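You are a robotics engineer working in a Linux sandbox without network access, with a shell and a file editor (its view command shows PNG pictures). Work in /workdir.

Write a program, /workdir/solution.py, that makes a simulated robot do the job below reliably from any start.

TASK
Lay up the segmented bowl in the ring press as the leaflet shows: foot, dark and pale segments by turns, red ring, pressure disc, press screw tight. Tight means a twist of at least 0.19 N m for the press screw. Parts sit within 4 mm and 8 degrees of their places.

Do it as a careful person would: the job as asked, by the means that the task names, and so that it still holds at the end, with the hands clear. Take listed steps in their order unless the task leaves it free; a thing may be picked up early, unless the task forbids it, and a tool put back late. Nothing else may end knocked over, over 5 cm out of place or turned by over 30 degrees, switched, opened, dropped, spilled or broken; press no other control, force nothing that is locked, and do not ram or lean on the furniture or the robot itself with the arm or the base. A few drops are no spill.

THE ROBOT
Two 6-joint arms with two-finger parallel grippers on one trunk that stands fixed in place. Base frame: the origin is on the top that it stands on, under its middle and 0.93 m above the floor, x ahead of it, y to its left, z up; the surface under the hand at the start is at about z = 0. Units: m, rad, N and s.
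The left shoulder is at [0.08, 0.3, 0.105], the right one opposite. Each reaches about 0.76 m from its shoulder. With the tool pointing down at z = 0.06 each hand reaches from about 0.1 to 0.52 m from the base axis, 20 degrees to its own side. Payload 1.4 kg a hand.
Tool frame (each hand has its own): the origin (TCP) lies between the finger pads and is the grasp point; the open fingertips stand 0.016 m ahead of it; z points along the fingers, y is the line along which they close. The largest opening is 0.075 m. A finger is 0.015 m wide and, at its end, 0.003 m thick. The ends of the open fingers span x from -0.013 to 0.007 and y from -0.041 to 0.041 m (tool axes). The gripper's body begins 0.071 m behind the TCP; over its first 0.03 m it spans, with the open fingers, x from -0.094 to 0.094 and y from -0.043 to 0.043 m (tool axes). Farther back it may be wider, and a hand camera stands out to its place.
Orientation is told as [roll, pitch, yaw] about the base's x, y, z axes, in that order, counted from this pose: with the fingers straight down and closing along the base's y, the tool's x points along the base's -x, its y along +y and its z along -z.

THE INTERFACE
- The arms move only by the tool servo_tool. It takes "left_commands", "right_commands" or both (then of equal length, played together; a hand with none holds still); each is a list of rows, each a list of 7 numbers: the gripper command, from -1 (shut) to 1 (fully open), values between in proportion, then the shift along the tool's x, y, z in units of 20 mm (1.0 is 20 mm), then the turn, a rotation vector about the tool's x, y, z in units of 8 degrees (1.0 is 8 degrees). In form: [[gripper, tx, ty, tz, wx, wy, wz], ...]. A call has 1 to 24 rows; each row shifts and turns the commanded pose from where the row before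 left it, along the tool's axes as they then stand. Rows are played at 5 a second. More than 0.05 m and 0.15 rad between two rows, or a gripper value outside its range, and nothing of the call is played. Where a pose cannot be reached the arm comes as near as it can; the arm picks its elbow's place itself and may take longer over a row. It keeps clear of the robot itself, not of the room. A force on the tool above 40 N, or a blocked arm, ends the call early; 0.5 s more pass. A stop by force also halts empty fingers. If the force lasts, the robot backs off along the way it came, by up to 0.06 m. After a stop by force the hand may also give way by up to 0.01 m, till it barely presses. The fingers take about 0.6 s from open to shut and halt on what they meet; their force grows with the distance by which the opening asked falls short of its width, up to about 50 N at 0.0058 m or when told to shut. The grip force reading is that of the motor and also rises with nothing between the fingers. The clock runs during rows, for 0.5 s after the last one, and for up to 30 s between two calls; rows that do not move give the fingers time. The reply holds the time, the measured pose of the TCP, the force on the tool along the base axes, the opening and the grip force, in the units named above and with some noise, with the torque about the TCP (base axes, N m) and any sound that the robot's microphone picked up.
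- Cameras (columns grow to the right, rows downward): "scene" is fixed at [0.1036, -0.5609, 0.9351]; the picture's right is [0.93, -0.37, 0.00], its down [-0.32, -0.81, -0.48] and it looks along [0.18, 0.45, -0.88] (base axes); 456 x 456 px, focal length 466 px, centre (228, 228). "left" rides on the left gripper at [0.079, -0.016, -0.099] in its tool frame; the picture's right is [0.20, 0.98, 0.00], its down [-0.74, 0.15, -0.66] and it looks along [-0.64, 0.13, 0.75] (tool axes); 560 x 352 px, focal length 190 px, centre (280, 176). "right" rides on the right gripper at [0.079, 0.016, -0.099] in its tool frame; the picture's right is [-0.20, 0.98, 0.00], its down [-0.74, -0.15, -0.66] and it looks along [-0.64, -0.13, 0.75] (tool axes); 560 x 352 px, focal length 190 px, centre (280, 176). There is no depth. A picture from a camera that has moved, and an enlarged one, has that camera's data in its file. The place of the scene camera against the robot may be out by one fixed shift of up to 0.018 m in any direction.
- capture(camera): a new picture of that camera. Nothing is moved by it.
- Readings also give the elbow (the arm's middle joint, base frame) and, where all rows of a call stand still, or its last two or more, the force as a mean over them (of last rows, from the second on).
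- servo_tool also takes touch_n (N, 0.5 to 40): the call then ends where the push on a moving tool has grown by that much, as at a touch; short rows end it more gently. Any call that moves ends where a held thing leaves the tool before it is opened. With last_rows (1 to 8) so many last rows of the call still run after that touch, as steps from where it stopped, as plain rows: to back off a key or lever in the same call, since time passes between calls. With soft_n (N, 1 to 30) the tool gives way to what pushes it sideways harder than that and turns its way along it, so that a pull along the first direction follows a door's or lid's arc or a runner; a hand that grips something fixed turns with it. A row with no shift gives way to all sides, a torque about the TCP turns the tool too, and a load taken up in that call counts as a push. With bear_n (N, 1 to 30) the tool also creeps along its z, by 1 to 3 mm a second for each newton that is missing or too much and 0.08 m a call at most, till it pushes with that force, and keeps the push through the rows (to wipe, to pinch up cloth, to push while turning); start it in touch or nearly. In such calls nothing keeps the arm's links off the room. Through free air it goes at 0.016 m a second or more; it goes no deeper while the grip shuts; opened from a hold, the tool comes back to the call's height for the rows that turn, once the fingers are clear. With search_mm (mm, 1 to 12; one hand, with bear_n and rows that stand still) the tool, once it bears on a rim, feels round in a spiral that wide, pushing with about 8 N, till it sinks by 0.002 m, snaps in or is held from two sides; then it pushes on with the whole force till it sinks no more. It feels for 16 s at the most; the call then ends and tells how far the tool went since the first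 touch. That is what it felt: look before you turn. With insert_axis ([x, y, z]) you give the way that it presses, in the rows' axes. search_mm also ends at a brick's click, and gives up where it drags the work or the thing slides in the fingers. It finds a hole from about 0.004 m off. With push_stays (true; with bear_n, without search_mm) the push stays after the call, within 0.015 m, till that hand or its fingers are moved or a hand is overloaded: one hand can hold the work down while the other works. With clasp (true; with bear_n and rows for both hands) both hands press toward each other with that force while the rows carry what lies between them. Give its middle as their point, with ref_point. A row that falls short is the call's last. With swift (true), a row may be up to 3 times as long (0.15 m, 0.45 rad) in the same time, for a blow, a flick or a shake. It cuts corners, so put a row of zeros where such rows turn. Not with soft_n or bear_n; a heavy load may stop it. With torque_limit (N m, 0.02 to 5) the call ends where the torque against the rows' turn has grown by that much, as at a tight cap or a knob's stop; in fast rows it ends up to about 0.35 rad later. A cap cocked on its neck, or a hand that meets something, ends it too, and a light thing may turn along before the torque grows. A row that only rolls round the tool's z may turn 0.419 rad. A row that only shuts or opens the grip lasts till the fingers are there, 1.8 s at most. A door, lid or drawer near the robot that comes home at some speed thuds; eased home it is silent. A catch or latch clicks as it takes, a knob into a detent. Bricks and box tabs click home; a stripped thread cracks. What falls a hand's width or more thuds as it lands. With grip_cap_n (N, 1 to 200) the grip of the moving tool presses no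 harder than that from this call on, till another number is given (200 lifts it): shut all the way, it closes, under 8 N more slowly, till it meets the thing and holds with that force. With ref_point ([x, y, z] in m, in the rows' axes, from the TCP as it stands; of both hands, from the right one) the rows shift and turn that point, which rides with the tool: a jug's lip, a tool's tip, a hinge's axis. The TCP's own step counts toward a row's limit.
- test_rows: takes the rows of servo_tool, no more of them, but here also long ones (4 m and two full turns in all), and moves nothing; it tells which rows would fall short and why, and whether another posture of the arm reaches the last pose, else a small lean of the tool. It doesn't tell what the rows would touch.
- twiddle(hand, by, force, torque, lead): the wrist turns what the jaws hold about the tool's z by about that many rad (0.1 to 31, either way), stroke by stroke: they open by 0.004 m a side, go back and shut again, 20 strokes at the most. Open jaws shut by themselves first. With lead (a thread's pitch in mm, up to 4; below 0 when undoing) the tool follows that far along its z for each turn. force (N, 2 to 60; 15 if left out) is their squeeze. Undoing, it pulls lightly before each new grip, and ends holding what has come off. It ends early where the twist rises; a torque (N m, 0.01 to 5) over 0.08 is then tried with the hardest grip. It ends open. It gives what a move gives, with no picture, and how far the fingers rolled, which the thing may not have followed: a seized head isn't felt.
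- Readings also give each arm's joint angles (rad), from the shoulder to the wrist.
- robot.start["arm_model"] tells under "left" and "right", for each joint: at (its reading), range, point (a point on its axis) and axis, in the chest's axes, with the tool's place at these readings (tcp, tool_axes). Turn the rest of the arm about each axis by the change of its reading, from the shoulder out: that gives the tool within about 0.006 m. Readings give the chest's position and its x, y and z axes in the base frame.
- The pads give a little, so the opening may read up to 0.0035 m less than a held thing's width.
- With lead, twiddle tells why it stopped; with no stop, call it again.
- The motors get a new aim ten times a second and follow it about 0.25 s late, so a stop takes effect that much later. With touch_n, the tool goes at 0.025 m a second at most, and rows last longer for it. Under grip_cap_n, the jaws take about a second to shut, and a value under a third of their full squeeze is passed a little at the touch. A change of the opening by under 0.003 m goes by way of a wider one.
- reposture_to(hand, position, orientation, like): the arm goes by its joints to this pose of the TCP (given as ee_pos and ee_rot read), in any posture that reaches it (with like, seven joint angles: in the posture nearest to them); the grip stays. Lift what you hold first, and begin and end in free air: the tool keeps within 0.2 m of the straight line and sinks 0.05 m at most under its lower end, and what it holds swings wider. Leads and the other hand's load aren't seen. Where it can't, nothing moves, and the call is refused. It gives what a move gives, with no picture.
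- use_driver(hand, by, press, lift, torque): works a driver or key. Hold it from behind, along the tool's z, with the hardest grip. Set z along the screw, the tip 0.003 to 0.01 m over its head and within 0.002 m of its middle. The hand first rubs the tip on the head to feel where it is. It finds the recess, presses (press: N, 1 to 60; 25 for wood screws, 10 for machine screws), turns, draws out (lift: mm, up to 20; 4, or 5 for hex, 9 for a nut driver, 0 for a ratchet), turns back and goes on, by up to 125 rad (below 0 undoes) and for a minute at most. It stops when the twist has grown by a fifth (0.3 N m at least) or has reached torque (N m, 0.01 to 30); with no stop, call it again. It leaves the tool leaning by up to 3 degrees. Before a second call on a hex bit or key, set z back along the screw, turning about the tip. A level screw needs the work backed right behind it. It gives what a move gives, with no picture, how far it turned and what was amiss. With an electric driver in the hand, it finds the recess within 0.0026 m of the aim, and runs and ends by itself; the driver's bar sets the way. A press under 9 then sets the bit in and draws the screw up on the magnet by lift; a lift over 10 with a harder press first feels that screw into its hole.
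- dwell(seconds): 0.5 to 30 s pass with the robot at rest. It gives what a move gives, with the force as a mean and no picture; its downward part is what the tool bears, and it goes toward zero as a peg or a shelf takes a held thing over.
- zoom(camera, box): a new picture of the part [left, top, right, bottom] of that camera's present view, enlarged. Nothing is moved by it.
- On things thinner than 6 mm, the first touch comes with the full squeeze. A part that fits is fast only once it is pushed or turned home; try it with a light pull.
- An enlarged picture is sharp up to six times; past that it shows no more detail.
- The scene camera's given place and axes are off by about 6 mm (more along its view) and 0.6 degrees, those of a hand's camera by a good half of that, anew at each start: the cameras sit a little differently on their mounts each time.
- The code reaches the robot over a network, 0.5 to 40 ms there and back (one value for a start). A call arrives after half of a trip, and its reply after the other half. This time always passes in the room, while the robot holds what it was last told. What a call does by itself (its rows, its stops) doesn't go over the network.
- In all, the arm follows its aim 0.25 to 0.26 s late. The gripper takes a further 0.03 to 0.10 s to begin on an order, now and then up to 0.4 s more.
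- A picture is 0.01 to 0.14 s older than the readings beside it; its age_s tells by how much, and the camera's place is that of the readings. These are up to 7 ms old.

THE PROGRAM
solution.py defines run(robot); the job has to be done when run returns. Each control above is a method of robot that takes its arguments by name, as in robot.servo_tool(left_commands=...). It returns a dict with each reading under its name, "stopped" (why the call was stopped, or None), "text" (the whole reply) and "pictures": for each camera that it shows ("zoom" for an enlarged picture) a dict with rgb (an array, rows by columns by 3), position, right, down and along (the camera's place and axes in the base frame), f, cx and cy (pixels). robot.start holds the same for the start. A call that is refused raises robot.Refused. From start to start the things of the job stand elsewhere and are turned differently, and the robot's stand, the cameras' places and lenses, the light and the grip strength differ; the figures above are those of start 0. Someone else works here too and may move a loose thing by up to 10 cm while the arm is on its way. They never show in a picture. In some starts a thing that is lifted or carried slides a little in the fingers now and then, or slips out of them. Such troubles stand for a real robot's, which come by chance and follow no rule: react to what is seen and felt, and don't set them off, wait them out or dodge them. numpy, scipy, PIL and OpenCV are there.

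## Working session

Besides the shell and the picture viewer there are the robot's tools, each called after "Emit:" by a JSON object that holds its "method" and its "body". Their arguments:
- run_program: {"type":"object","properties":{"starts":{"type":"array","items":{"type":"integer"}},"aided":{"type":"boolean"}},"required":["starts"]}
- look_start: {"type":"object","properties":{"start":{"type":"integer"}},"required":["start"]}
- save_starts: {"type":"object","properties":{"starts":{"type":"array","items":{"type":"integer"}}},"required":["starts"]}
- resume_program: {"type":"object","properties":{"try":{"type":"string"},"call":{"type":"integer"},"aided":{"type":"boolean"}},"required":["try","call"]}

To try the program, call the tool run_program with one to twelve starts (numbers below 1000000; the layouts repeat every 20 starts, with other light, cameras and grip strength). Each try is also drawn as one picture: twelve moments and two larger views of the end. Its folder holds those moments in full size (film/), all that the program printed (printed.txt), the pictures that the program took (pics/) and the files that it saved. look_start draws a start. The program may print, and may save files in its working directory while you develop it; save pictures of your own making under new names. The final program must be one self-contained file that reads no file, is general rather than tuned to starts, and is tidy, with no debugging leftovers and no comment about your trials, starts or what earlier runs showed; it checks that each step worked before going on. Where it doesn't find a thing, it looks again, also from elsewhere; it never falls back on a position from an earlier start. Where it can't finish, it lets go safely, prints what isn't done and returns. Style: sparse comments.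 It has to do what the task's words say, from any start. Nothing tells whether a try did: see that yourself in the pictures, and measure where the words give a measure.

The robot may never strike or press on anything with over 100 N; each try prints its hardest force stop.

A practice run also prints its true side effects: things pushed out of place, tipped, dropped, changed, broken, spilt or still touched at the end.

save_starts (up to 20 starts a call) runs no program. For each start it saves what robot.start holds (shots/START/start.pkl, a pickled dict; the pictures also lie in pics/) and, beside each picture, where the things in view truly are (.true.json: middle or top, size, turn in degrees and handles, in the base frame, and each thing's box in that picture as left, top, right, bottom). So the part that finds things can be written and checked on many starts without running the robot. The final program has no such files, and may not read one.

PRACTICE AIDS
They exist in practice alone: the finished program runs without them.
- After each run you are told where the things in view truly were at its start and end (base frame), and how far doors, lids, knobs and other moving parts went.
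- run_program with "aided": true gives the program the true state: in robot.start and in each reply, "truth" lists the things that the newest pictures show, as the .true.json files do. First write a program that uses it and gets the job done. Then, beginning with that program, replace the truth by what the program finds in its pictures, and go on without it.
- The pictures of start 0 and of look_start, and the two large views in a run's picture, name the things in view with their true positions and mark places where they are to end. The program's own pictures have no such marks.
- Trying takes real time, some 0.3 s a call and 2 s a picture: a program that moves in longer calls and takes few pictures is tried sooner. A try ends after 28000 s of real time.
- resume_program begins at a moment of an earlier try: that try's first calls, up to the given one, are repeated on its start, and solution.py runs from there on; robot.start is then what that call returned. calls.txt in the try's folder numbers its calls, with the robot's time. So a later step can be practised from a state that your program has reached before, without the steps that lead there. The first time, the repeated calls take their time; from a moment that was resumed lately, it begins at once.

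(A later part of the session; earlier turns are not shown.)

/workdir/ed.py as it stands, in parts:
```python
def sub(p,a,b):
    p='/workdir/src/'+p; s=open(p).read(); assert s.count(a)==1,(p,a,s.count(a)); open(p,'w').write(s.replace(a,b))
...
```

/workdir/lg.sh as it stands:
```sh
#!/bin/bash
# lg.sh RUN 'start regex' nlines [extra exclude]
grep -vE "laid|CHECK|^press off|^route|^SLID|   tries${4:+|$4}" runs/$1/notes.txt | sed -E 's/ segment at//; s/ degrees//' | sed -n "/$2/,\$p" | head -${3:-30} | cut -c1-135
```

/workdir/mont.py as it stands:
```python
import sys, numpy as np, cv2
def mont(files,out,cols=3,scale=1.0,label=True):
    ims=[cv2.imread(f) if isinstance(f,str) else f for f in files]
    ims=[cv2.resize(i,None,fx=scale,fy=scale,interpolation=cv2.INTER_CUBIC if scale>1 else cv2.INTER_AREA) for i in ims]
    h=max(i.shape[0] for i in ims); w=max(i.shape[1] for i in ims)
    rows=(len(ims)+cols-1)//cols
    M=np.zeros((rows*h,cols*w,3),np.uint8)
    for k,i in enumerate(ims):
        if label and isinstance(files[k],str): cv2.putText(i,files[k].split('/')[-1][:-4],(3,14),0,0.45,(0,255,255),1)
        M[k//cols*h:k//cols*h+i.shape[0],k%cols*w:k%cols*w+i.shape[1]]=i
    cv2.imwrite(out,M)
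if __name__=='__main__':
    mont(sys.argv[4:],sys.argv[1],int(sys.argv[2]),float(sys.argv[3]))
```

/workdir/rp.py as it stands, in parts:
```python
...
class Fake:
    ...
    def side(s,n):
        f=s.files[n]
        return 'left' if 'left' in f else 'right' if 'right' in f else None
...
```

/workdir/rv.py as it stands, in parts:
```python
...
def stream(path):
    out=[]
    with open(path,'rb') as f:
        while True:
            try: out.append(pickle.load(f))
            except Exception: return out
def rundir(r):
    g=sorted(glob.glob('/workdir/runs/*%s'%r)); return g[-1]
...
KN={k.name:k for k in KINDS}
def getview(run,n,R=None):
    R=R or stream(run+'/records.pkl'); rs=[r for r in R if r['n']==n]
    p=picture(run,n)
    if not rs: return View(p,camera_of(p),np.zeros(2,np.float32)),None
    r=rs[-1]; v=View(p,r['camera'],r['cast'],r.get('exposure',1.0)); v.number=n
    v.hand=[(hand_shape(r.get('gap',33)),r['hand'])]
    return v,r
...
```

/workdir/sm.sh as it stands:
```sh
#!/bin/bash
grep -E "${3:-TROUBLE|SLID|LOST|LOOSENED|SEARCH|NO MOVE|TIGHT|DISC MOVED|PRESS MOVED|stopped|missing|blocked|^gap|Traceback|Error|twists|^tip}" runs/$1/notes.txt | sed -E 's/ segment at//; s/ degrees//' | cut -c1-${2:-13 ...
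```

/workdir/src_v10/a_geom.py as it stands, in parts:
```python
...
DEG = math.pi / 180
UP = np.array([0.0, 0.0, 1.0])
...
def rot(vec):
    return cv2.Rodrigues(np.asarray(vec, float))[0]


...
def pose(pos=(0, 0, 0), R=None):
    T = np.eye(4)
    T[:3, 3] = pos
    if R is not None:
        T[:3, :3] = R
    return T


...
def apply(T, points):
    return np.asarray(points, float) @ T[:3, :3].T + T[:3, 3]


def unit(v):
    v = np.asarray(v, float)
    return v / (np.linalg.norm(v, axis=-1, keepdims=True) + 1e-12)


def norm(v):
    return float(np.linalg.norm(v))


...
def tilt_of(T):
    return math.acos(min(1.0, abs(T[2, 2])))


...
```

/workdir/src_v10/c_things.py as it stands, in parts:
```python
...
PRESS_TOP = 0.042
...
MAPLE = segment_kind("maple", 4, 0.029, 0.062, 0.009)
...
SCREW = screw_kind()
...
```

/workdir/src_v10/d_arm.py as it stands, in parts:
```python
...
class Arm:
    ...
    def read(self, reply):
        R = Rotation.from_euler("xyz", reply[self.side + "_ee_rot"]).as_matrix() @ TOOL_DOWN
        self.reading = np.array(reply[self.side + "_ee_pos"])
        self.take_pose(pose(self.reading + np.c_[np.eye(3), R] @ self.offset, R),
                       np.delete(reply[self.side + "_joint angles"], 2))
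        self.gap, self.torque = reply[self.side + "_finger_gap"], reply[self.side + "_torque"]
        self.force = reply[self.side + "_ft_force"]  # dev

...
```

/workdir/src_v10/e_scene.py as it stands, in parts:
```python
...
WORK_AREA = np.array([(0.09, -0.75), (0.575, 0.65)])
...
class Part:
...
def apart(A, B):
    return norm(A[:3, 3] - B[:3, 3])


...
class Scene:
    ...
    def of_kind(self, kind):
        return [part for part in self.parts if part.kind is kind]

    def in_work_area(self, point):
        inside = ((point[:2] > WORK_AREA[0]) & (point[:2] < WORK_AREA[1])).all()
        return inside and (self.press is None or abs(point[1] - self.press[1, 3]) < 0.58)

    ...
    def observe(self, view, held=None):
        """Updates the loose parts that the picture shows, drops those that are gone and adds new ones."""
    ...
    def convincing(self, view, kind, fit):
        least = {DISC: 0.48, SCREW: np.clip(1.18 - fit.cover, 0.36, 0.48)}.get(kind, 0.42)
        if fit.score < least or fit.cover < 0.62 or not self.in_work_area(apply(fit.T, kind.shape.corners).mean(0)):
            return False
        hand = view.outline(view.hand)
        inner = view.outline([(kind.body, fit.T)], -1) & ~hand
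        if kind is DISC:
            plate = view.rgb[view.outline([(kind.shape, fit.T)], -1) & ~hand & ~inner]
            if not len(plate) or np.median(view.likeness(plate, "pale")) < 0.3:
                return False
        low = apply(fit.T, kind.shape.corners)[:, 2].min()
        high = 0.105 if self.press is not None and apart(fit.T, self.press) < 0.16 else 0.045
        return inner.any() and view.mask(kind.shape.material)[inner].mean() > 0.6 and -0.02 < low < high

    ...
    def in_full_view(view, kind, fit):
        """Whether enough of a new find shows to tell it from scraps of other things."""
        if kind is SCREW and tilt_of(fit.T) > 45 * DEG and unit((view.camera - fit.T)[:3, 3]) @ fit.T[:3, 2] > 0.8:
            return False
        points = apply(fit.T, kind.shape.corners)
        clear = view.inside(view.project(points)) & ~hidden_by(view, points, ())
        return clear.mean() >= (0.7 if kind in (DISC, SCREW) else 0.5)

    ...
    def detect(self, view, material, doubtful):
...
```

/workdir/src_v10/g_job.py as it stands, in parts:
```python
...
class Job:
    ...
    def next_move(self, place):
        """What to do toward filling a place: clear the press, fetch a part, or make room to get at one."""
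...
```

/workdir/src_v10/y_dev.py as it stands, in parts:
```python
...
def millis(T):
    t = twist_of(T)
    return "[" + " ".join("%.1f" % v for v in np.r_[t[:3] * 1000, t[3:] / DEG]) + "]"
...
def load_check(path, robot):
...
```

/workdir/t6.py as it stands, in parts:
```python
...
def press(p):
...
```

View /workdir/v/a.png

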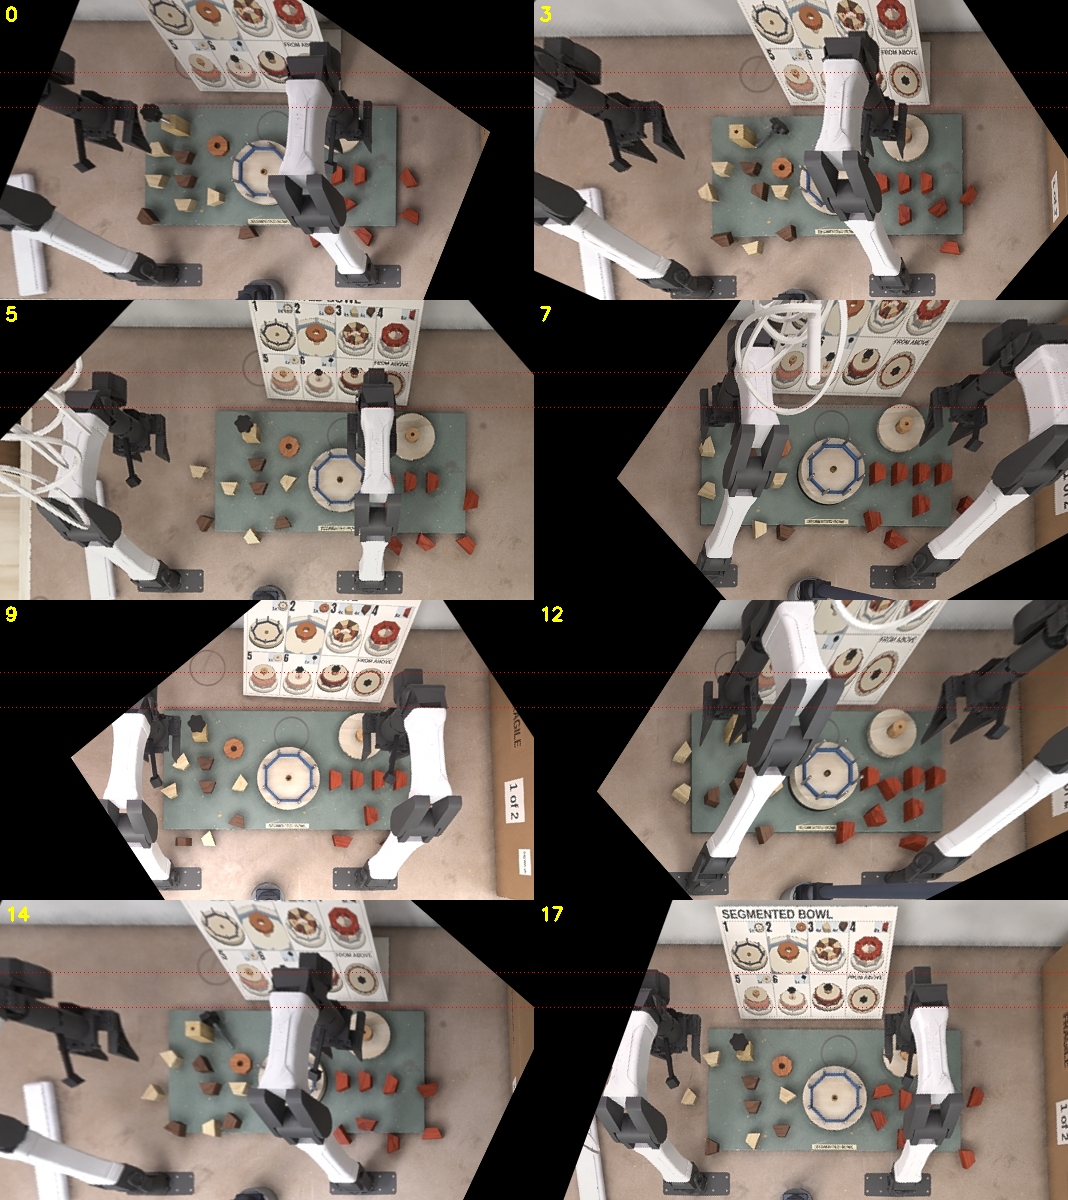

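```bash
cd /workdir; cat rp.py t83.py dv.py | head -150; grep -n "WORK_AREA\|in_work_area\|\.cells" src/*.py
```

```text
"""Offline replay of the perception of a final-build run from its pictures."""
from dv import *
import os
from PIL import Image
def pic(f):
    j=json.load(open(f[:-3]+'json')); return dict(rgb=np.array(Image.open(f).convert('RGB')),**j)
class Fake:
    Refused=RuntimeError
    def __init__(s,run):
        run='runs/'+run
        s.start=pickle.load(open('shots/1001/start.pkl','rb'))
        old=s.start['pictures']
        s.start['pictures']={k:{**pic(run+'/pics/000_%s.png'%k),**{a:old[k][a] for a in('position','right','down','along')}} for k in('left','right','scene')}
        s.calls=[l.split() for l in open(run+'/calls.txt')]
        pc=[int(c[0]) for c in s.calls if c[3] in('capture','zoom')]
        fs=sorted(glob.glob(run+'/pics/*.png'),key=lambda f:int(os.path.basename(f).split('_')[0]))
        s.files=dict(zip(pc,fs[len(fs)-len(pc):])); s.count=0; s.t=0
    def side(s,n):
        f=s.files[n]
        return 'left' if 'left' in f else 'right' if 'right' in f else None
    def capture(s,**k):
        p=pic(s.files[s.count]); return dict(pictures=dict(left=p,right=p,zoom=p))
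    zoom=capture
    def test_rows(s,**k): return dict(text='ok')
def look(job,n,side=None,gap=None):
    r=job.robot; r.count=n
    arm=job.arms[(side or r.side(n))=='right']
    if gap: arm.gap=gap
    arm.local=np.eye(4)
    return arm,arm.look()
def prepare(run):
    import sys
    r=Fake(run); job=Job(r); ns=sorted(r.files); i=0
    while True:
        arm,v=look(job,ns[i]); i+=1; arm.find_fingers(v)
        if job.scene.sight_press(arm,v): break
    while r.side(ns[i+1]) is None and ns[i+1]==ns[i]+1 or (ns[i+1]==ns[i]+1):
        arm,v=look(job,ns[i]); arm.find_fingers(v)
        arm,v=look(job,ns[i+1],arm.side); job.scene.sight_press(arm,v); i+=2
    job.settle_frame()
    return job,ns[i:]
def ov(job,v,k=2,text=None):
    im=draw(v,[],k,text=text); items=job.scene.items()
    for it in items: draw(v,[it],k,[o for o in items if o is not it],im)
    return im
def dump(job):
    for p in job.scene.parts: print('  ',p.kind.name,millis(p.T),'%.2f'%p.score)
# new screw finds in recorded views, old code against new, with the recorded screw known
import sys
import glob,pickle,time,json
from rv import *
import rv,dv
cv2.setNumThreads(1)
old={**vars(dv)}; exec(compile(open('src_v9/e_scene.py').read(),'old','exec'),old)
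runs=[r for r in sorted(glob.glob('runs/0[23]*_start*')) if r.split('/')[1][:3] in('024','025','035')][int(sys.argv[1])::2]
t0=time.time(); tot=0; T={'old':0,'new':0}
for run in runs:
    R=stream(run+'/records.pkl')
    cands=[r for r in R if r['press'] is not None and any(p[0]=='screw' and apart(p[1],r['press'])>0.12 for p in r['parts']) and r['gap']>40]
    got=0
    for r in cands[1::3]:
        try: v,_=getview(run,r['n'],[r])
        except Exception: continue
        if v.f>200: continue
        got+=1; tot+=1; res={}
        for name,S in(('old',old['Scene']),('new',Scene)):
            sc=S(); sc.press=r['press']; sc.parts=[]
            for a,U,seen,s in r['parts']:
                p=Part(KN[a],U); p.score=s; p.seen=v if seen else None; sc.parts.append(p)
            was=sc.of_kind(SCREW); t=time.time(); sc.detect(v,'black',{}); T[name]+=time.time()-t
            res[name]=[(millis(p.T),round(p.score,2)) for p in sc.of_kind(SCREW) if p not in was]
        if res['old'] or res['new']: print(run[5:],r['n'],'known',[(millis(p.T),round(p.score,2)) for p in was],res,flush=True)
        if got>=14: break
    if time.time()-t0>400: break
print(run,tot,T)
import glob,pickle,time,json
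from mont import mont
exec(open('/workdir/src/a_geom.py').read())
for _f in sorted(glob.glob('/workdir/src/[b-y]*.py')): exec(compile(open(_f).read(),_f,'exec'))
np.set_printoptions(precision=1,suppress=True,linewidth=230)
def load(r): return pickle.load(open(f'/workdir/runs/{r}/log.pkl','rb'))
def show(ims,cols=3,scale=1,out='/workdir/v/a.png'): mont([np.ascontiguousarray(i[...,::-1]) for i in ims],out,cols,scale)
def draw(view,items,k=2,others=(),im=None,col=(0,255,0),text=None):
    if im is None: im=cv2.resize(np.clip(view.rgb,0,255).astype(np.uint8),None,fx=k,fy=k,interpolation=cv2.INTER_CUBIC)
    for sh,T in items:
        e=Edges(view,sh,T,others,3)
        if not e.count: continue
        w,_=e.support(np.zeros(e.count),0.9)
        for p,ww in zip(e.pixels,w):
            cv2.circle(im,tuple(np.round(((p+0.5)*k-0.5)*16).astype(int)),14,col if ww>0.15 else (255,0,255),-1,cv2.LINE_AA,4)
    if text: cv2.putText(im,text,(4,im.shape[0]-8),0,0.5,(255,255,0),1,cv2.LINE_AA)
    return im
def mmdeg(T): t=twist_of(T); return np.r_[t[:3]*1000,t[3:]/DEG]
from scipy.spatial import cKDTree
def bundle(make,p,obs,sig,iters=6,verbose=True):
    """obs: list of dict(view,T,root,T0,others). sig: prior sd per param (m)"""
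    keys=[k for k in p if sig.get(k,0.003)>0]; p0=dict(p)
    for it in range(iters):
        sh=make(p); tree=cKDTree(sh.samples[:,:3]+1e-5*sh.samples[:,6:9])
        D=[]
        for k in keys:
            s2=make({**p,k:p[k]+1e-7}); D.append((s2.samples[:,:3]-sh.samples[:,:3])/1e-7)
        D=np.array(D)
        H=np.diag([1/sig.get(k,0.003)**2 for k in keys]); g=H@np.array([p0[k]-p[k] for k in keys]); sc=[]
        for o in obs:
            f=Fit(o['view'],sh,o.get('T0',o['T']),o['root'],o.get('others',()),reaches=(5,3),start=o['T']); o['T']=f.T; o['fit']=f; sc.append(f.score)
            if f.cover<0.4: continue
            e=Edges(o['view'],sh,f.T,o.get('others',()),5)
            idx=tree.query(e.points)[1]
            Jp=np.einsum('kni,ni->nk',D[:,idx],e.slope[:,:3])
            w,t=e.support(np.zeros(e.count),max(1.0,3-it*0.6)); w=w*2
            A=e.slope.T*w@e.slope+np.linalg.inv(o['root']@o['root'].T); B=e.slope.T*w@Jp
            H+=Jp.T*w@Jp-B.T@np.linalg.solve(A,B); g+=Jp.T*w@t-B.T@np.linalg.solve(A,e.slope.T*w@t+np.linalg.inv(o['root']@o['root'].T)@twist_of(inv(f.T)@o.get('T0',f.T)))
        dp=np.linalg.solve(H,g); p={**p,**{k:p[k]+d for k,d in zip(keys,dp)}}
    sd=np.sqrt(np.diag(np.linalg.inv(H)))
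    if verbose: print('score %.3f'%np.mean(sc),' '.join('%s=%.2f(%.2f)'%(k,p[k]*1e3,s*1e3) for k,s in zip(keys,sd)))
    return p
src/e_scene.py:3:WORK_AREA = np.array([(0.09, -0.75), (0.575, 0.65)])
src/e_scene.py:60:        xs, ys = (np.arange(low, high, 0.01) for low, high in WORK_AREA.T)
src/e_scene.py:61:        self.cells = np.stack(np.meshgrid(xs, ys, [MAT_TOP], indexing="ij"), axis=-1)[:, :, 0]
src/e_scene.py:62:        self.mat = np.zeros(self.cells.shape[:2], bool)
src/e_scene.py:73:    def in_work_area(self, point):
src/e_scene.py:74:        inside = ((point[:2] > WORK_AREA[0]) & (point[:2] < WORK_AREA[1])).all()
src/e_scene.py:80:        points = points[((points[:, :2] > WORK_AREA[0]) & (points[:, :2] < WORK_AREA[1])).all(axis=1), :2]
src/e_scene.py:207:        if fit.score < least or fit.cover < 0.62 or not self.in_work_area(apply(fit.T, kind.shape.corners).mean(0)):
src/e_scene.py:250:            within = ((ground[:, :2] > WORK_AREA[0]) & (ground[:, :2] < WORK_AREA[1] + (beyond, 0))).all(axis=1)
src/e_scene.py:331:        local = apply(inv(view.camera), self.cells)
src/f_plan.py:88:        spots = self.scene.cells[::2, ::2][level[::2, ::2] > 0]
src/g_job.py:167:        cells = self.scene.cells[::3, ::3].reshape(-1, 3)
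```

```bash
cd /workdir; cat src/d_arm.py; cat src/y_dev.py src/z_main.py build.py
```

```text
# ---------------------------------------------------------------- an arm

PITCH = 3
FRICTION = np.array([0.17, 0.38, 0.40, 0.30, 0.24, 0.23]) * DEG
ERROR_SPREAD = np.r_[[2 * DEG] * 6, 0.025, 0.025, 0.008, [0.7 * DEG] * 3, [0.001] * 3, [0.4 * DEG] * 3]


class Trouble(Exception):
    """A step did not work out and has to be planned anew."""


class Arm:
    """One arm with its camera. Poses are true ones: the readings are corrected by an error model
    (joint zeros, stand and tool) that is fitted to sightings of the press."""

    def __init__(self, robot, side):
        self.robot, self.side = robot, side
        self.sign = 1 if side == "left" else -1
        self.chain = Chain(robot.start["arm_model"][side], np.array(robot.start["chest position"]))
        self.low, self.high = self.chain.low.copy(), self.chain.high.copy()
        self.offset, self.offset_sums = np.zeros(6), np.c_[0.05 * np.eye(6), np.zeros(6)]
        self.read(robot.start)
        self.aim, self.sag_known = self.q.copy(), False
        self.opening = self.gap
        self.lens = inv(self.chain.forward(self.q)) @ camera_of(robot.start["pictures"][side])
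        self.mount = self.lens
        self.mounts, self.sightings = [], []
        self.set_error(np.zeros(18))
        cast, self.exposure = self.camera_tone(robot.start["pictures"][side])
        self.casts = [cast]
        self.held = None
        self.hold = self.width = self.way = self.origin = None

    def read(self, reply):
        R = Rotation.from_euler("xyz", reply[self.side + "_ee_rot"]).as_matrix() @ TOOL_DOWN
        self.reading = np.array(reply[self.side + "_ee_pos"])
        self.take_pose(pose(self.reading + np.c_[np.eye(3), R] @ self.offset, R),
                       np.delete(reply[self.side + "_joint angles"], 2))
        self.gap, self.torque = reply[self.side + "_finger_gap"], reply[self.side + "_torque"]
        self.force = reply[self.side + "_ft_force"]  # dev

    def take_pose(self, T, near):
        q = self.chain.inverse(T)
        self.q = near if q is None else near + wrap(q - near)

    def read_camera(self, picture):
        """Takes the pose from a picture's data, and learns by how much the tool's readings differ from those."""
        T = camera_of(picture) @ inv(self.lens)
        slope = np.c_[np.eye(3), T[:3, :3]]
        self.offset_sums += slope.T @ np.c_[slope, T[:3, 3] - self.reading]
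        self.offset = np.linalg.solve(self.offset_sums[:, :6], self.offset_sums[:, 6])
        self.take_pose(T, self.q)

    def set_error(self, error):
        self.error = error
        self.stand = pose(self.chain.base) @ from_twist(error[6:12]) @ pose(-self.chain.base)
        self.flange = from_twist(error[12:])
        self.local = np.eye(4)

    def forward(self, q):
        return self.local @ self.stand @ self.chain.forward(q + self.error[:6]) @ self.flange

    def inverse(self, T):
        q = self.chain.inverse(inv(self.local @ self.stand) @ T @ inv(self.flange))
        return None if q is None else q - self.error[:6]

    def margin(self, T):
        return margin_of(self.inverse(T), self.low, self.high)

    def narrow_range(self):
        """The joints' end stops go by their true angles, so an error of the readings takes from their range."""
        self.low = np.maximum(self.low, self.chain.low - 1.3 * self.error[:6] - DEG)
        self.high = np.minimum(self.high, self.chain.high - 1.3 * self.error[:6] + DEG)

    def eased(self, T, margin=2 * DEG):
        """The pose, leaned outward as little as it takes to be in reach, and that lean."""
        across = unit(np.cross(T[:3, 3] - self.chain.base, UP))
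        for lean in np.r_[0:12, 12:60:3] * DEG:
            leaned = pose(T[:3, 3], rot(across * lean) @ T[:3, :3])
            if self.margin(leaned) > margin:
                return leaned, lean
        return T, math.pi

    @property
    def tool(self):
        return self.forward(self.q)

    def calibrate(self, press, seen, covariance):
        """Takes in a sighting of the press (its pose in the camera's frame)."""
        noise = spread(0.4, 0.15)
        sighting = (self.q.copy(), press, seen, np.linalg.inv(covariance + noise @ noise))
        self.sightings = self.sightings[:10] + self.sightings[10:][-30:] + [sighting]
        for _ in range(2):
            self.set_error(self.error + self.error_step())
        self.local = press @ inv(self.tool @ self.mount @ seen)

    def error_step(self):
        matrix = np.diag(ERROR_SPREAD ** -2.0)
        vector = -self.error / ERROR_SPREAD ** 2
        for q, press, seen, weight in self.sightings:
            T, points, axes = self.chain.frames(q + self.error[:6])
            found = T @ self.flange @ self.mount @ seen
            slope = np.zeros((18, 6))
            slope[:6] = np.c_[np.cross(axes, found[:3, 3] - points), axes]
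            for first, frame in ((6, pose(self.chain.base)), (12, T)):
                ways = frame[:3, :3].T
                slope[first:first + 3, :3] = ways
                slope[first + 3:first + 6] = np.c_[np.cross(ways, found[:3, 3] - frame[:3, 3]), ways]
            slope = (slope.reshape(36, 3) @ found[:3, :3]).reshape(18, 6)
            miss = twist_of(inv(self.stand @ found) @ press)
            weight = weight / (1 + miss @ weight @ miss / 60)
            matrix += slope @ weight @ slope.T
            vector += slope @ weight @ miss
        return np.linalg.solve(matrix, vector)

    def camera_tone(self, picture):
        """The camera's colour cast and exposure, roughly, told by the grey gripper."""
        view = View(picture, self.mount)
        gripper = view.rgb[view.outline([(hand_shape(round(self.gap * 1000)), np.eye(4))], -4)]
        return np.median(chroma(gripper), axis=0) - GRIPPER_COLOUR, float(np.median(gripper[:, 1])) / GRIPPER_GREY

    def look(self, at=None, zoom=3.0):
        """A picture of the hand camera, enlarged on the given points if that helps."""
        picture = None
        if at is not None:
            frame = self.robot.start["pictures"][self.side]
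            full = np.array(frame["rgb"].shape[1::-1])
            local = apply(inv(self.tool @ self.mount), at)
            pixels = np.clip(local[:, :2] / np.maximum(local[:, 2:], 0.01) * frame["f"] + full / 2, 0, full)
            share = max(((np.ptp(pixels, axis=0) + 24) / full).max(), 1 / zoom)
            if share < 0.9:
                size = np.array([35, 22]) * math.ceil(share * 16)
                corner = np.clip((pixels.min(0) + pixels.max(0) - size) / 2, 0, full - size).astype(int)
                edges = [int(v) for v in (*corner, *(corner + size))]
                picture = self.robot.zoom(camera=self.side, box=edges)["pictures"]["zoom"]
        if picture is None:
            picture = self.robot.capture(camera=self.side)["pictures"][self.side]
        self.read_camera(picture)
        cast = colour_cast(picture["rgb"], self.casts[0], self.exposure)
        if cast is not None:
            self.casts = self.casts[:1] + self.casts[1:][-7:] + [cast]
        view = View(picture, self.tool @ self.mount, np.median(self.casts, axis=0), self.exposure)
        view.hand = [(hand_shape(round(self.gap * 1000)), self.tool)]
        view.number = self.robot.count + 1  # dev
        return view

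    def find_fingers(self, view):
        """Measures where the camera sits on the gripper, from the outline of the open fingers."""
        (shape, tool), = view.hand
        view.hand = []
        fit = Fit(view, shape, view.camera @ inv(self.lens), spread(8, 0.3), reaches=(30, 12, 5, 3))
        note("fingers", self.side, fit.score, fit.cover, millis(inv(view.camera @ inv(self.lens)) @ fit.T))  # dev
        if fit.cover > 0.75:
            self.mounts.append(twist_of(inv(self.lens) @ inv(fit.T) @ view.camera))
            self.mount = self.lens @ from_twist(np.median(self.mounts, axis=0))
        view.camera = tool @ self.mount
        view.hand = [(shape, tool)]

    def rows(self, aims):
        poses = [self.chain.forward(q) for q in (self.aim, *aims)]
        steps = np.array([twist_of(inv(a) @ b) for a, b in zip(poses, poses[1:])])
        return np.c_[np.full(len(steps), self.opening / OPEN * 2 - 1), steps[:, :3] / 0.02, steps[:, 3:] / (8 * DEG)]

    def over(self, T, height):
        """The pose lifted by `height` and eased into reach; near the shoulder, which overhangs, it also moves out."""
        out = np.r_[T[:2, 3] - self.chain.base[:2], 0]
        aside = 1.2 * np.clip(height - 0.02, 0, 0.025) * (norm(out) < 0.16)
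        return self.eased(pose(UP * height + unit(out) * aside) @ T, 1.5 * DEG)

    def clears_body(self, T):
        """Whether the robot's own body leaves room, with a little to spare, to bring the tool down to a pose."""
        inward = np.r_[self.chain.base[:2] - T[:2, 3], 0]
        if norm(inward) > 0.22 and norm(T[:2, 3]) > 0.22:
            return True
        way = [self.inverse(self.over(pose(0.004 * unit(inward)) @ T, height)[0]) for height in (0.045, 0.02, 0)]
        if any(q is None for q in way):
            return False
        rows = self.rows([*np.linspace(self.aim, way[0], 8)[1:], *way[1:]])
        text = self.robot.test_rows(**{self.side + "_commands": rows.tolist()})["text"]
        return "other arm" in text or not any(row in text.split("(")[0] for row in "789")

    def play(self, aims, **options):
        """Sends the joint aims as rows. Returns why the motion was stopped, or None."""
        longest = np.array([2.4, 1.04]) * (3 if options.get("swift") else 1)
        counts = np.ceil(np.linalg.norm(self.rows(aims)[:, 1:].reshape(-1, 2, 3), axis=2) / longest + 1e-9).max(axis=1)
        aims = [q for a, b, count in zip([self.aim, *aims], aims, counts)
                for q in np.linspace(a, b, int(count + (count > 1)) + 1)[1:]]
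        for first in range(0, len(aims), 24):
            rows = self.rows(aims[first:first + 24])
            reply = self.robot.servo_tool(**{self.side + "_commands": rows.tolist()}, **options)
            self.read(reply)
            stopped = reply["stopped"] or ("out of reach" if "out of reach" in reply["text"] else None)
            if stopped:
                note("stopped", self.side, stopped[:70], [str(reply[k])[:120] for k in reply if "reach" in k])  # dev
                self.aim, self.sag_known = self.q.copy(), False
                return stopped
            self.aim = aims[first:first + 24][-1]
        return None

    def follow(self, path, learn=0.25 * DEG, **options):
        """Moves through joint positions, aiming past each by what friction holds the joints back."""
        path = np.array(path)
        steps = np.diff(path, axis=0, prepend=[self.q])
        ahead, aims = np.zeros(6), []
        for q, step in zip(path, steps):
            ahead = np.clip(ahead + step / (0.15 * DEG), -1, 1)
            aims.append(q + FRICTION * ahead)
        stopped = self.play(aims, **options)
        if learn and not stopped:
            self.learn_sag(path[-1] - self.q, learn)
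        return stopped

    def learn_sag(self, miss, most):
        """What the joints miss at the end of a free move is allowed for from then on."""
        self.aim = self.aim - (np.clip(0.4 * miss, -most, most) if self.sag_known else 0.8 * miss)
        self.sag_known = True

    def line(self, T, step=0.015, **options):
        """Moves the tool in a straight line, by at most `step` a row."""
        start = self.tool
        way = twist_of(inv(start) @ T)
        count = max(1, math.ceil(max(norm(way[:3]), norm(way[3:]) * 0.15) / step))
        path = [self.inverse(blend(start, T, (i + 1) / count)) for i in range(count)]
        if not self.chain.reaches(path):
            raise Trouble("out of reach")
        return self.follow(path, **options)

    def settle(self, T, within, tries=4):
        """Corrects the tool's pose until it is within the given distances (along its own axes)."""
        for _ in range(tries):
            miss = twist_of(inv(T) @ self.tool)
            if (abs(miss[:3]) < within).all() and norm(miss[3:]) < 1.0 * DEG:
                return
            self.line(T, 0.004)

    def swing(self, corners, step=0.06):
        """Moves through free air by way of the given joint positions, easing in and out."""
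        corners = np.array([self.q, *corners])
        lengths = []
        for a, b in zip(corners, corners[1:]):
            poses = [self.chain.forward(a + (b - a) * s) for s in np.linspace(0, 1, 5)]
            ways = np.array([twist_of(inv(u) @ v) for u, v in zip(poses, poses[1:])])
            lengths.append(4 * (np.linalg.norm(ways.reshape(-1, 2, 3), axis=2) / (step, 4 * step)).max() + 1e-6)
        marks = np.r_[0, np.cumsum(lengths)]
        count = math.ceil(marks[-1]) + 1
        speed = np.r_[0.5, np.ones(max(0, count - 2)), 0.55, 0.2, 0]
        along = np.cumsum(speed) / speed.sum() * marks[-1]
        path = np.array([np.interp(along, marks, joint) for joint in corners.T]).T
        stopped = self.follow(path, 0, swift=True)
        end = path[-1]
        if not stopped and abs(end - self.q).max() > 1.6 * DEG:
            # Stretched out, the arm rings for a while.
            stopped = self.play([self.aim] * 2)
        if not stopped:
            if end[PITCH] - 2 * DEG > self.q[PITCH] > 80 * DEG:
                # The wrist has come up against its end stop.
                note("END STOP", self.side, self.q[PITCH] / DEG, self.high[PITCH] / DEG)  # dev
                self.high[PITCH], end[PITCH] = min(self.q[PITCH], self.high[PITCH]), self.q[PITCH]
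            self.learn_sag(end - self.q, 1.5 * DEG)
        miss = twist_of(inv(self.forward(end)) @ self.tool)
        if stopped or norm(miss[:3]) > 0.025 or norm(miss[3:]) > 7 * DEG:
            self.relax()
            raise Trouble("the part has slipped out" if "left the tool" in str(stopped) else "the way is blocked")

    def relax(self):
        """Takes back what the aim lies beyond the place where the arm is."""
        self.play(np.linspace(self.aim, self.q, 2 + int(abs(self.aim - self.q).max() / (3 * DEG)))[1:])

    def grip(self, opening):
        self.opening = min(opening, OPEN)
        self.play([self.aim])

    @property
    def has_lost_hold(self):
        return self.gap < self.width - 0.009

    def let_go(self, opening):
        """Eases off, so that the hand does not spring away, and opens."""
        self.held.T, self.held = self.tool @ self.hold, None
        self.play([self.q + np.clip(self.aim - self.q, -FRICTION, FRICTION)])
        self.grip(opening)
import os, pickle, time
_NOTES = None
_RECORDS = []
def millis(T):
    t = twist_of(T)
    return "[" + " ".join("%.1f" % v for v in np.r_[t[:3] * 1000, t[3:] / DEG]) + "]"
def _fmt(a):
    if isinstance(a, (float, np.floating)): return "%.3g" % a
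    if isinstance(a, (tuple, list, np.ndarray)): return "(" + " ".join(_fmt(x) for x in a) + ")"
    return str(a)
def note(*a):
    if _NOTES is not None:
        _NOTES.write(" ".join(_fmt(x) for x in a) + "\n"); _NOTES.flush()
def record(view, scene):
    r = dict(gap=round(abs(view.hand[0][0].hulls[0][0][1]) * 2000), n=getattr(view, "number", 0), camera=view.camera, cast=view.cast, exposure=view.exposure, press=scene.press, hand=view.hand and view.hand[0][1],
             parts=[(p.kind.name, p.T, p.seen is view, p.score) for p in scene.parts])
    if _NOTES is not None and _NOTES is not sys.stdout:
        with open("records.pkl", "ab") as f: pickle.dump(r, f)
import sys
class Counting:
    def __init__(self, robot):
        self._r, self.count, self.start, self.Refused, self.t = robot, 0, robot.start, robot.Refused, 0
    def __getattr__(self, name):
        f = getattr(self._r, name)
        def call(**k):
            r = f(**k); self.count += 1; self.t = r.get("t", self.t)
            with open("replies.pkl", "ab") as fh:
                pickle.dump((self.count, name, k, {a: b for a, b in r.items() if a != "pictures"}), fh)
            return r
        return call
RESUME = None
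SPOIL = []
def start_notes(robot):
    global _NOTES
    _NOTES = open("notes.txt", "w")
    return Counting(robot)
class _Pick(pickle.Pickler):
    def persistent_id(self, o):
        if isinstance(o, Kind): return ("kind", o.name)
        if isinstance(o, Grip): return ("grip", next((k.name, (k.grips + k.spares).index(o)) for k in KINDS if o in k.grips + k.spares))
        if isinstance(o, Counting): return ("robot", 0)
        if isinstance(o, View): return ("view", 0)
        if isinstance(o, type) and o.__name__ in ("Job", "Arm", "Scene", "Planner", "Place", "Part", "Chain"): return ("class", o.__name__)
def checkpoint(job, n=None):
    if _NOTES is None or _NOTES is sys.stdout: return
    note("CHECKPOINT", sum(p.part is not None for p in job.places), "call", job.robot.count, "t", job.robot.t, "cpu", time.process_time())
    with open("check%04d.pkl" % job.robot.count, "wb") as f:
        _Pick(f).dump((job, job.robot.start))
def load_check(path, robot):
    class U(pickle.Unpickler):
        def persistent_load(self, i):
            if i[0] == "kind": return next(k for k in KINDS if k.name == i[1])
            if i[0] == "grip": return next(k.grips + k.spares for k in KINDS if k.name == i[1][0])[i[1][1]]
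            if i[0] == "class": return globals()[i[1]]
            return robot if i[0] == "robot" else None
    job, start = U(open(path, "rb")).load()
    robot.start = start
    for a in job.arms:
        if not hasattr(a, "offset"): a.offset, a.offset_sums = np.zeros(6), np.c_[0.05 * np.eye(6), np.zeros(6)]
    for a in job.arms:
        if not hasattr(a, "low"): a.low, a.high = a.chain.low.copy(), a.chain.high.copy(); a.narrow_range()
    for p in job.places:
        if not hasattr(p, "tried"): p.tried = collections.Counter()
    return job
def restore(robot):
    return load_check(RESUME, robot) if RESUME else None
class Stop(Exception): pass
MODE = None
def dev_run(robot):
    if RESUME:
        job = restore(robot); job.work(); job.finish(); return
    job = Job(robot); job.prepare(); checkpoint(job)
    for p in job.scene.parts: note("PART", p.kind.name, millis(p.T), p.score)
    dry_plan(job)
def dry_plan(job):
    for place in job.places:
        for _ in range(4):
            t = time.process_time(); move, parts = job.next_move(place)
            if move is None:
                note("NO MOVE", place.name, [millis(p.T) for p in parts]); break
            part = move.part
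            note("PLAN", place.name, move.arm.side, millis(part.T), (part.kind.grips + part.kind.spares).index(move.grip), move.cost, move.stop is not None and millis(move.stop), time.process_time() - t)
            if move.stop is None:
                part.T, part.goal, place.part = job.goals(place)[0], place, part; break
            part.T = move.stop
            if move.grip.rests:
                y = move.stop[:3, 1]; part.T = pose((*move.stop[:2, 3], 0.0245), rot(UP * math.atan2(-y[0], y[1])))
def run(robot):
    robot = start_notes(robot)  # dev
    if RESUME or MODE: return dev_run(robot)  # dev
    job = Job(robot)
    try:
        job.prepare()
        job.work()
    except Exception as error:
        print(f"Stopped: {error!r}")
        import traceback; note(traceback.format_exc())  # dev
    job.finish()
import glob,sys,re
final='final' in sys.argv
parts=[]
for f in sorted(glob.glob('/workdir/src/[a-z]_*.py')):
    if final and '_dev' in f: continue
    s=open(f).read()
    if final: s=''.join(l for l in s.splitlines(True) if not l.rstrip().endswith('# dev'))
    parts.append(s.strip('\n')+'\n')
s='\n\n'.join(parts)
for a in sys.argv[1:]:
    if a.endswith('.pkl'): s=s.replace('RESUME = None','RESUME = %r'%('/workdir/runs/'+a))
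if 'plan' in sys.argv: s=s.replace('MODE = None','MODE = 1')
compile(s,'solution.py','exec'); open('/workdir/solution.py','w').write(s); print(len(s.splitlines()),'lines')
```

```bash
cd /workdir; python - <<'E'
from ed import *
sub('e_scene.py','''    def in_work_area(self, point):
        inside = ((point[:2] > WORK_AREA[0]) & (point[:2] < WORK_AREA[1])).all()
        return inside and (self.press is None or abs(point[1] - self.press[1, 3]) < 0.58)
''','''    def in_work_area(self, view, points, beyond=0.0):
        """Which points lie where parts may be. Beside the leaflet, as the camera sees them, that is farther out."""
        inside = ((points[..., :2] > WORK_AREA[0]) & (points[..., :2] < (TABLE_END, WORK_AREA[1, 1]))).all(axis=-1)
        over = points[..., 0] - WORK_AREA[1, 0]
        if self.press is None:
            return inside & (over < beyond)
        aside, to_eye = points[..., 1] - self.press[1, 3], view.camera[:3, 3] - points
        passing = aside + to_eye[..., 1] * np.clip(over / np.maximum(-to_eye[..., 0], 0.01), 0, 1)
        past_leaflet = np.minimum(abs(aside), passing * np.sign(aside)) > 0.31
        return inside & (abs(aside) < 0.58) & ((over < beyond) | past_leaflet)
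''')
sub('e_scene.py','''(0.575, 0.65)])
''','''(0.575, 0.65)])
TABLE_END = 0.7
''')
sub('e_scene.py','''        if fit.score < least or fit.cover < 0.62 or not self.in_work_area(apply(fit.T, kind.shape.corners).mean(0)):
            return False
''','''        corners = apply(fit.T, kind.shape.corners)
        if fit.score < least or fit.cover < 0.62 or not self.in_work_area(view, corners.mean(axis=0)):
            return False
        if self.press is not None and fit.T[2, 3] < PRESS_TOP - 0.005 and norm((fit.T - self.press)[:2, 3]) < 0.08:
            return False
''')
sub('e_scene.py','''        low = apply(fit.T, kind.shape.corners)[:, 2].min()
''','''        low = corners[:, 2].min()
''')
sub('e_scene.py','''            within = ((ground[:, :2] > WORK_AREA[0]) & (ground[:, :2] < WORK_AREA[1] + (beyond, 0))).all(axis=1)
''','''            within = self.in_work_area(view, ground, beyond)
''')
E
grep -n "def on_plane" -A10 src/b_vision.py
cat > t86.py <<'E'
from rv import *
cv2.setNumThreads(1)
run=rundir('039_start252'); R=stream(run+'/records.pkl')
for n in (264,272,274,351,357,363,369,381,445):
    v,r=getview(run,n,R)
    sc=Scene(); sc.press=r['press']
    for a,U,seen,s in r['parts']:
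        if a=='maple' and (U[0,3]>0.5 or U[2,3]<0.02 and U[1,3]<0): continue
        p=Part(KN[a],U); p.score=s; sc.parts.append(p)
        if apart(U,r['press'])<0.08: p.goal=1
    was=list(sc.parts); sc.observe(v)
    print(n,[(p.kind.name,millis(p.T),round(p.score,2)) for p in sc.parts if p not in was])
E
python t86.py
```

```text
70:    def on_plane(self, pixels, z):
71-        flat = (np.asarray(pixels, float) - self.centre) / self.f
72-        rays = np.concatenate([flat, np.ones_like(flat[..., :1])], axis=-1) @ self.camera[:3, :3].T
73-        reach = (z - self.camera[2, 3]) / np.minimum(rays[..., 2:], -1e-3)
74-        return self.camera[:3, 3] + rays * reach
75-
76-    def inside(self, pixels, border=2):
77-        return ((pixels > border) & (pixels < self.size - 1 - border)).all(axis=-1)
78-
79-    def sample(self, pixels):
80-        pixels = pixels.astype(np.float32)
264 [('maple', '[574.0 411.3 19.5 -1.8 0.8 17.3]', 0.59)]
272 [('maple', '[584.9 410.7 13.0 1.3 -0.7 22.7]', 0.84)]
274 [('maple', '[559.4 398.6 16.1 -3.2 18.9 32.2]', 0.7)]
351 [('maple', '[585.8 412.0 10.9 2.7 -1.4 23.4]', 0.72)]
357 [('maple', '[583.2 413.1 13.1 -1.3 -1.6 21.4]', 0.63)]
363 [('maple', '[582.7 412.9 14.3 3.3 0.6 23.5]', 0.78)]
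369 [('maple', '[572.3 420.1 20.3 26.5 -6.4 152.8]', 0.44), ('maple', '[424.7 -113.1 23.1 -0.1 -5.0 4.2]', 0.79)]
381 [('maple', '[582.4 412.5 14.3 0.6 0.5 22.5]', 0.76)]
445 [('maple', '[583.9 412.6 12.4 1.1 -0.7 22.6]', 0.79)]
```

```bash
cd /workdir; for s in 251 244; do echo == $s; ./sm.sh 039_start$s 130 'TROUBLE|LOST|LOOSENED|SEARCH|NO MOVE|TIGHT|blocked|^gap|stopped'; done; for s in 213 221 241 242 246 248 254 259 264; do echo == $s $(grep -c TROUBLE runs/039_start$s/notes.txt) $(tail -1 runs/039_start$s/calls.txt); done
```

```text
== 251
TROUBLE 77 the part is not where it was
TROUBLE 377 the part lies otherwise than thought
TROUBLE 556 the part is not where it was
gap 0 0.025
TROUBLE 579 the grip is not as wide as the part
TROUBLE 598 the part is not where it was
TROUBLE 614 the part lies otherwise than thought
stopped left stopped in row 8 (left hand): the torque grew by the amount asked; the ()
stopped left stopped in row 2 (left hand): the torque grew by the amount asked; the ()
== 244
stopped left out of reach (row 2 (row 2: the arm would meet the robot's body; short by 0.003 m and 0.017 rad))
stopped left out of reach (row 1 (row 1: the arm would meet the robot's body; short by 0.007 m and 0.035 rad))
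stopped left out of reach (row 1 (row 1: the arm would meet the robot's body; short by 0.007 m and 0.035 rad))
stopped left out of reach (row 1 (row 1: the arm would meet the robot's body; short by 0.009 m and 0.017 rad))
blocked [-8.8 -5.1 -21.1 0.3 -0.6 -2.7] (-0.8 -1.8 1.7)
TROUBLE 256 the hand met something
TROUBLE 295 the part lies otherwise than thought
TROUBLE 634 the part lies otherwise than thought
stopped right stopped in row 7 (right hand): the held thing left the tool; the comma ()
TROUBLE 704 the part has slipped out
LOST red [386.8 -426.1 45.3 -1.0 -0.7 -44.1]
TROUBLE 714 the part lies otherwise than thought
TROUBLE 718 no room for the fingers
stopped right stopped in row 9 (right hand): the held thing left the tool; the comma ()
TROUBLE 766 the part has slipped out
LOST red [367.9 -453.8 45.2 -0.9 1.1 73.4]
TROUBLE 847 the part has slipped out
LOST red [195.1 -358.3 45.9 91.4 -0.7 -4.3]
stopped left stopped in row 8 (left hand): the torque grew by the amount asked; the ()
== 213 1 824 836.5 s servo_tool
== 221 5 1032 894.4 s servo_tool
== 241 1 990 843.8 s servo_tool
== 242 1 784 802.0 s servo_tool
== 246 1 754 780.3 s servo_tool
== 248 0 857 802.0 s servo_tool
== 254 1 1016 932.8 s servo_tool
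== 259 1 858 867.8 s servo_tool
== 264 1 1028 905.8 s servo_tool
```

```bash
cd /workdir; cat > t87.py <<'E'
from rv import *
import re
rows=[]
for run in sorted(glob.glob('runs/03[59]_start*')+glob.glob('runs/02[45]_start*')):
    if not os.path.exists(run+'/records.pkl'): continue
    R=stream(run+'/records.pkl'); byn={r['n']:r for r in R}
    L=open(run+'/notes.txt').read().splitlines()
    for i,l in enumerate(L):
        m=re.match(r'found (\d+) (\w+) \[(.*?)\] (\S+) (\d+)',l)
        if not m or int(m[1]) not in byn: continue
        p=np.array(m[3].split(),float)[:3]/1000; d=byn[int(m[1])]['camera'][:3,3]-p
        # borne out by a later near view?
        ok=any(r['n']>int(m[1]) and any(a==m[2] and seen and norm(T[:3,3]-p)<0.02 for a,T,seen,s in r['parts']) for r in R)
        rows.append((d[2]/norm(d),norm(d),ok,int(m[5]),run[5:],m[1],m[2]))
for lo,hi in((0,.15),(.15,.2),(.2,.25),(.25,.3),(.3,.4),(.4,.5),(.5,1)):
    x=[r for r in rows if lo<=r[0]<hi]; print(lo,hi,len(x),sum(r[2] for r in x), 'dist',np.round(np.mean([r[1] for r in x]),2) if x else '')
E
python t87.py; ./lg.sh 039_start251 '^MOVE [0-9]* 55[0-9] ' 44 'steer|^press|^hold'
```

```text
0 0.15 4 1 dist 0.69
0.15 0.2 13 5 dist 0.47
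0.2 0.25 11 6 dist 0.47
0.25 0.3 32 20 dist 0.72
0.3 0.4 88 69 dist 0.47
0.4 0.5 304 263 dist 0.47
0.5 1 1834 1749 dist 0.34
MOVE 501 553 red 157.5 right [182.9 -192.7 32.4 -23.8 90.0 56.8] 41 2.59 [292.9 -185.4 35.0 -150.6 74.3 57.7]
found 557 red [162.5 -173.9 35.6 98.0 27.6 -82.2] 0.675 0
gone 557 red [182.9 -192.7 32.4 -23.8 90.0 56.8]
TROUBLE 556 the part is not where it was
MOVE 505 568 red 157.5 right [162.5 -173.9 35.6 98.0 27.6 -82.2] 46 0.617 [286.8 -190.2 35.0 16.8 34.1 -7.2]
near 574 0.485 0.638 [1.5 -0.5 -0.5 -3.5 -0.4 -4.3]
near 577 0.414 0.581 [0.3 1.2 -0.5 2.0 0.2 -3.5]
grasp off [0.0 -0.1 0.4 0.1 -0.0 0.2]
gap 0 0.025
TROUBLE 579 the grip is not as wide as the part
MOVE 516 593 red 157.5 right [161.9 -171.8 38.1 93.8 36.9 -89.5] 47 2.65 [287.5 -185.2 35.0 121.3 81.1 -27.9]
near 599 0.391 0.548 [-0.5 -1.8 -0.2 0.1 -1.2 -2.5]
TROUBLE 598 the part is not where it was
MOVE 521 611 red 157.5 right [161.5 -172.7 39.3 93.8 36.0 -90.0] 41 4.76 [292.9 -185.4 35.0 -150.6 74.3 57.7]
found 615 red [168.9 -184.5 15.0 -1.5 -9.1 -38.8] 0.719 1
TROUBLE 614 the part lies otherwise than thought
MOVE 527 642 red 157.5 right [168.9 -184.5 15.0 -1.5 -9.1 -38.8] 5 7.12 False
near 648 0.841 0.967 [-0.0 0.1 0.4 -0.2 0.9 -0.1]
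near 651 0.858 1 [0.3 0.2 -0.2 -0.4 -0.1 -0.4]
grasp off [-0.6 -0.5 0.6 -0.5 0.3 -0.4]
in hand [-1.3 -0.1 1.7 -0.3 1.4 -0.0]
way down [0.0 8.0 9.5 0.0 0.0 0.0]
   slide (0.926 1.44 -0.965)
seat [0.1 0.4 0.3 -0.6 0.8 -0.3] (-0.1 0.7 -1.5)
MOVE 561 677 pressure disc right [491.3 -216.7 36.6 -0.2 0.1 -0.5] 10 1.51 False
near 682 0.757 0.964 [0.2 0.7 -0.4 0.1 -0.0 0.3]
near 684 0.723 0.943 [0.0 -0.9 0.1 -0.0 0.1 -0.2]
grasp off [-0.4 0.4 0.3 -0.0 0.1 -0.2]
in hand [-0.9 -0.4 0.9 0.4 0.0 0.0]
seat [0.4 0.8 -0.1 0.0 -0.2 0.0] (0 0.3 -0.3)
MOVE 590 710 press screw left [491.5 252.5 112.1 -0.1 -1.4 31.3] 121 1.07 False
near 716 0.599 0.873 [-0.2 3.3 1.3 0.6 0.4 -0.3]
near 719 0.596 0.847 [0.2 0.1 -0.4 -0.7 -0.5 0.4]
grasp off [0.9 0.6 1.3 0.1 0.3 -0.1]
in hand [0.2 -0.2 0.2 -0.3 0.2 0.4]
disc 725 0.717 0.939 115 [-0.8 -1.7 0.8 -0.1 -0.4 0.0]
disc 727 0.724 0.937 126 [0.1 -0.0 0.2 -0.2 -0.1 0.0]
disc 729 0.721 0.917 121 [-0.4 0.0 -0.5 0.0 0.1 0.0]
disc 736 0.729 0.939 132 [1.6 0.2 0.4 0.0 0.0 0.0]
drag [1.5 2.1 67.2 -0.2 0.4 30.1]
tip [-0.3 -0.1 -8.0 -0.1 -0.4 0.2]
disc 738 0.736 0.973 149 [-1.8 -0.2 -0.2 -0.0 0.1 0.0]
drag [0.1 1.0 67.2 -0.2 0.4 30.1]
disc 741 0.709 0.974 153 [0.4 -0.2 0.0 0.0 0.1 0.1]
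```

```bash
cd /workdir; python - <<'E'
from ed import *
sub('e_scene.py','''        if self.press is not None and fit.T[2, 3] < PRESS_TOP - 0.005 and norm((fit.T - self.press)[:2, 3]) < 0.08:
            return False
''','')
sub('e_scene.py','''        if kind is SCREW and tilt_of(fit.T) > 45 * DEG and unit((view.camera - fit.T)[:3, 3]) @ fit.T[:3, 2] > 0.8:
            return False
''','''        to_eye = unit((view.camera - fit.T)[:3, 3])
        if to_eye[2] < 0.2 or kind is SCREW and tilt_of(fit.T) > 45 * DEG and to_eye @ fit.T[:3, 2] > 0.8:
            return False
''')
E
cat > t88.py <<'E'
import sys
from rv import *
cv2.setNumThreads(1)
runs=[r for r in sorted(glob.glob('runs/03[59]_start*')+glob.glob('runs/02[45]_start*')) if os.path.exists(r+'/records.pkl')][int(sys.argv[1])::2]
t0=time.time(); tot=0
for run in runs:
    R=stream(run+'/records.pkl'); got=0
    for r in [r for r in R if r['press'] is not None and r['gap']>36 and len(r['parts'])>=18][::2]:
        try: v,_=getview(run,r['n'],[r])
        except Exception: continue
        if v.f>200: continue
        sc=Scene(); sc.press=r['press']
        for a,U,seen,s in r['parts']:
            p=Part(KN[a],U); p.score=s; p.seen=v if seen else None; sc.parts.append(p)
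        was=list(sc.parts); got+=1; tot+=1
        for m in("red", "walnut", "foot", "hub", "maple","black"): sc.detect(v,m,{})
        new=[(p.kind.name,millis(p.T),round(p.score,2)) for p in sc.parts if p not in was and p.T[0,3]>0.56]
        if new: print(run[5:],r['n'],new,flush=True)
        if got>=16: break
    if time.time()-t0>420: break
print(run,tot)
E
python t88.py 0 > /tmp/a0 & python t88.py 1 > /tmp/a1; wait; cat /tmp/a0 /tmp/a1
```

```text
025_start62 58 [('walnut', '[564.3 75.8 36.7 41.3 15.3 134.5]', 0.47)]
runs/025_start73 160
runs/025_start66 133
```

```bash
cd /workdir; cat > t89.py <<'E'
from rv import *
import dv
class Rb:
    Refused=RuntimeError; count=0; t=0
    def test_rows(s,**k): return dict(text='ok')
job=load_check('runs/039_start252/check0347.pkl',Rb())
place=next(p for p in job.places if p.part is None); part=[p for p in job.scene.of_kind(MAPLE) if p.goal is None]
print(place.name,[millis(p.T) for p in part]); part=part[0]; part.failures=0
for x,y in((0.585,0.411),(0.62,0.35),(0.65,0.3),(0.68,0.4),(0.62,-0.42),(0.66,-0.45)):
    out=[]
    for yaw in (22,80,140,200,260,320):
        part.T=pose((x,y,0.0125),rot(UP*yaw*DEG)); t=time.time(); m,_=job.next_move(place)
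        out.append('none' if m is None else '%s%d:%.1f%s'%(m.arm.side[0],(MAPLE.grips+MAPLE.spares).index(m.grip),m.cost,'' if m.stop is None else 's'))
    print(x,y,out)
E
python t89.py
```

```text
maple segment at 135 degrees ['[559.4 398.6 16.1 -3.2 18.9 32.2]']
0.585 0.411 ['l152:3.7s', 'l224:4.0s', 'l18:5.8', 'l17:3.7', 'l1:7.2', 'l155:4.9s']
0.62 0.35 ['l8:4.7s', 'l275:5.3s', 'l19:7.7', 'l18:5.6', 'l251:5.6s', 'l9:5.6s']
0.65 0.3 ['l230:7.7s', 'l227:5.9s', 'l19:8.3', 'l254:7.7s', 'l206:8.2s', 'l9:6.3s']
0.68 0.4 ['l158:8.3s', 'l230:8.6s', 'l278:8.7s', 'l182:8.3s', 'l254:9.1s', 'l206:9.3s']
0.62 -0.42 ['r9:6.9', 'r227:5.6s', 'r18:5.4s', 'r18:5.4s', 'r203:6.0s', 'r8:5.1']
0.66 -0.45 ['r230:8.7s', 'r230:8.3s', 'r182:8.5s', 'r254:9.2s', 'r206:8.9s', 'r158:8.1s']
```

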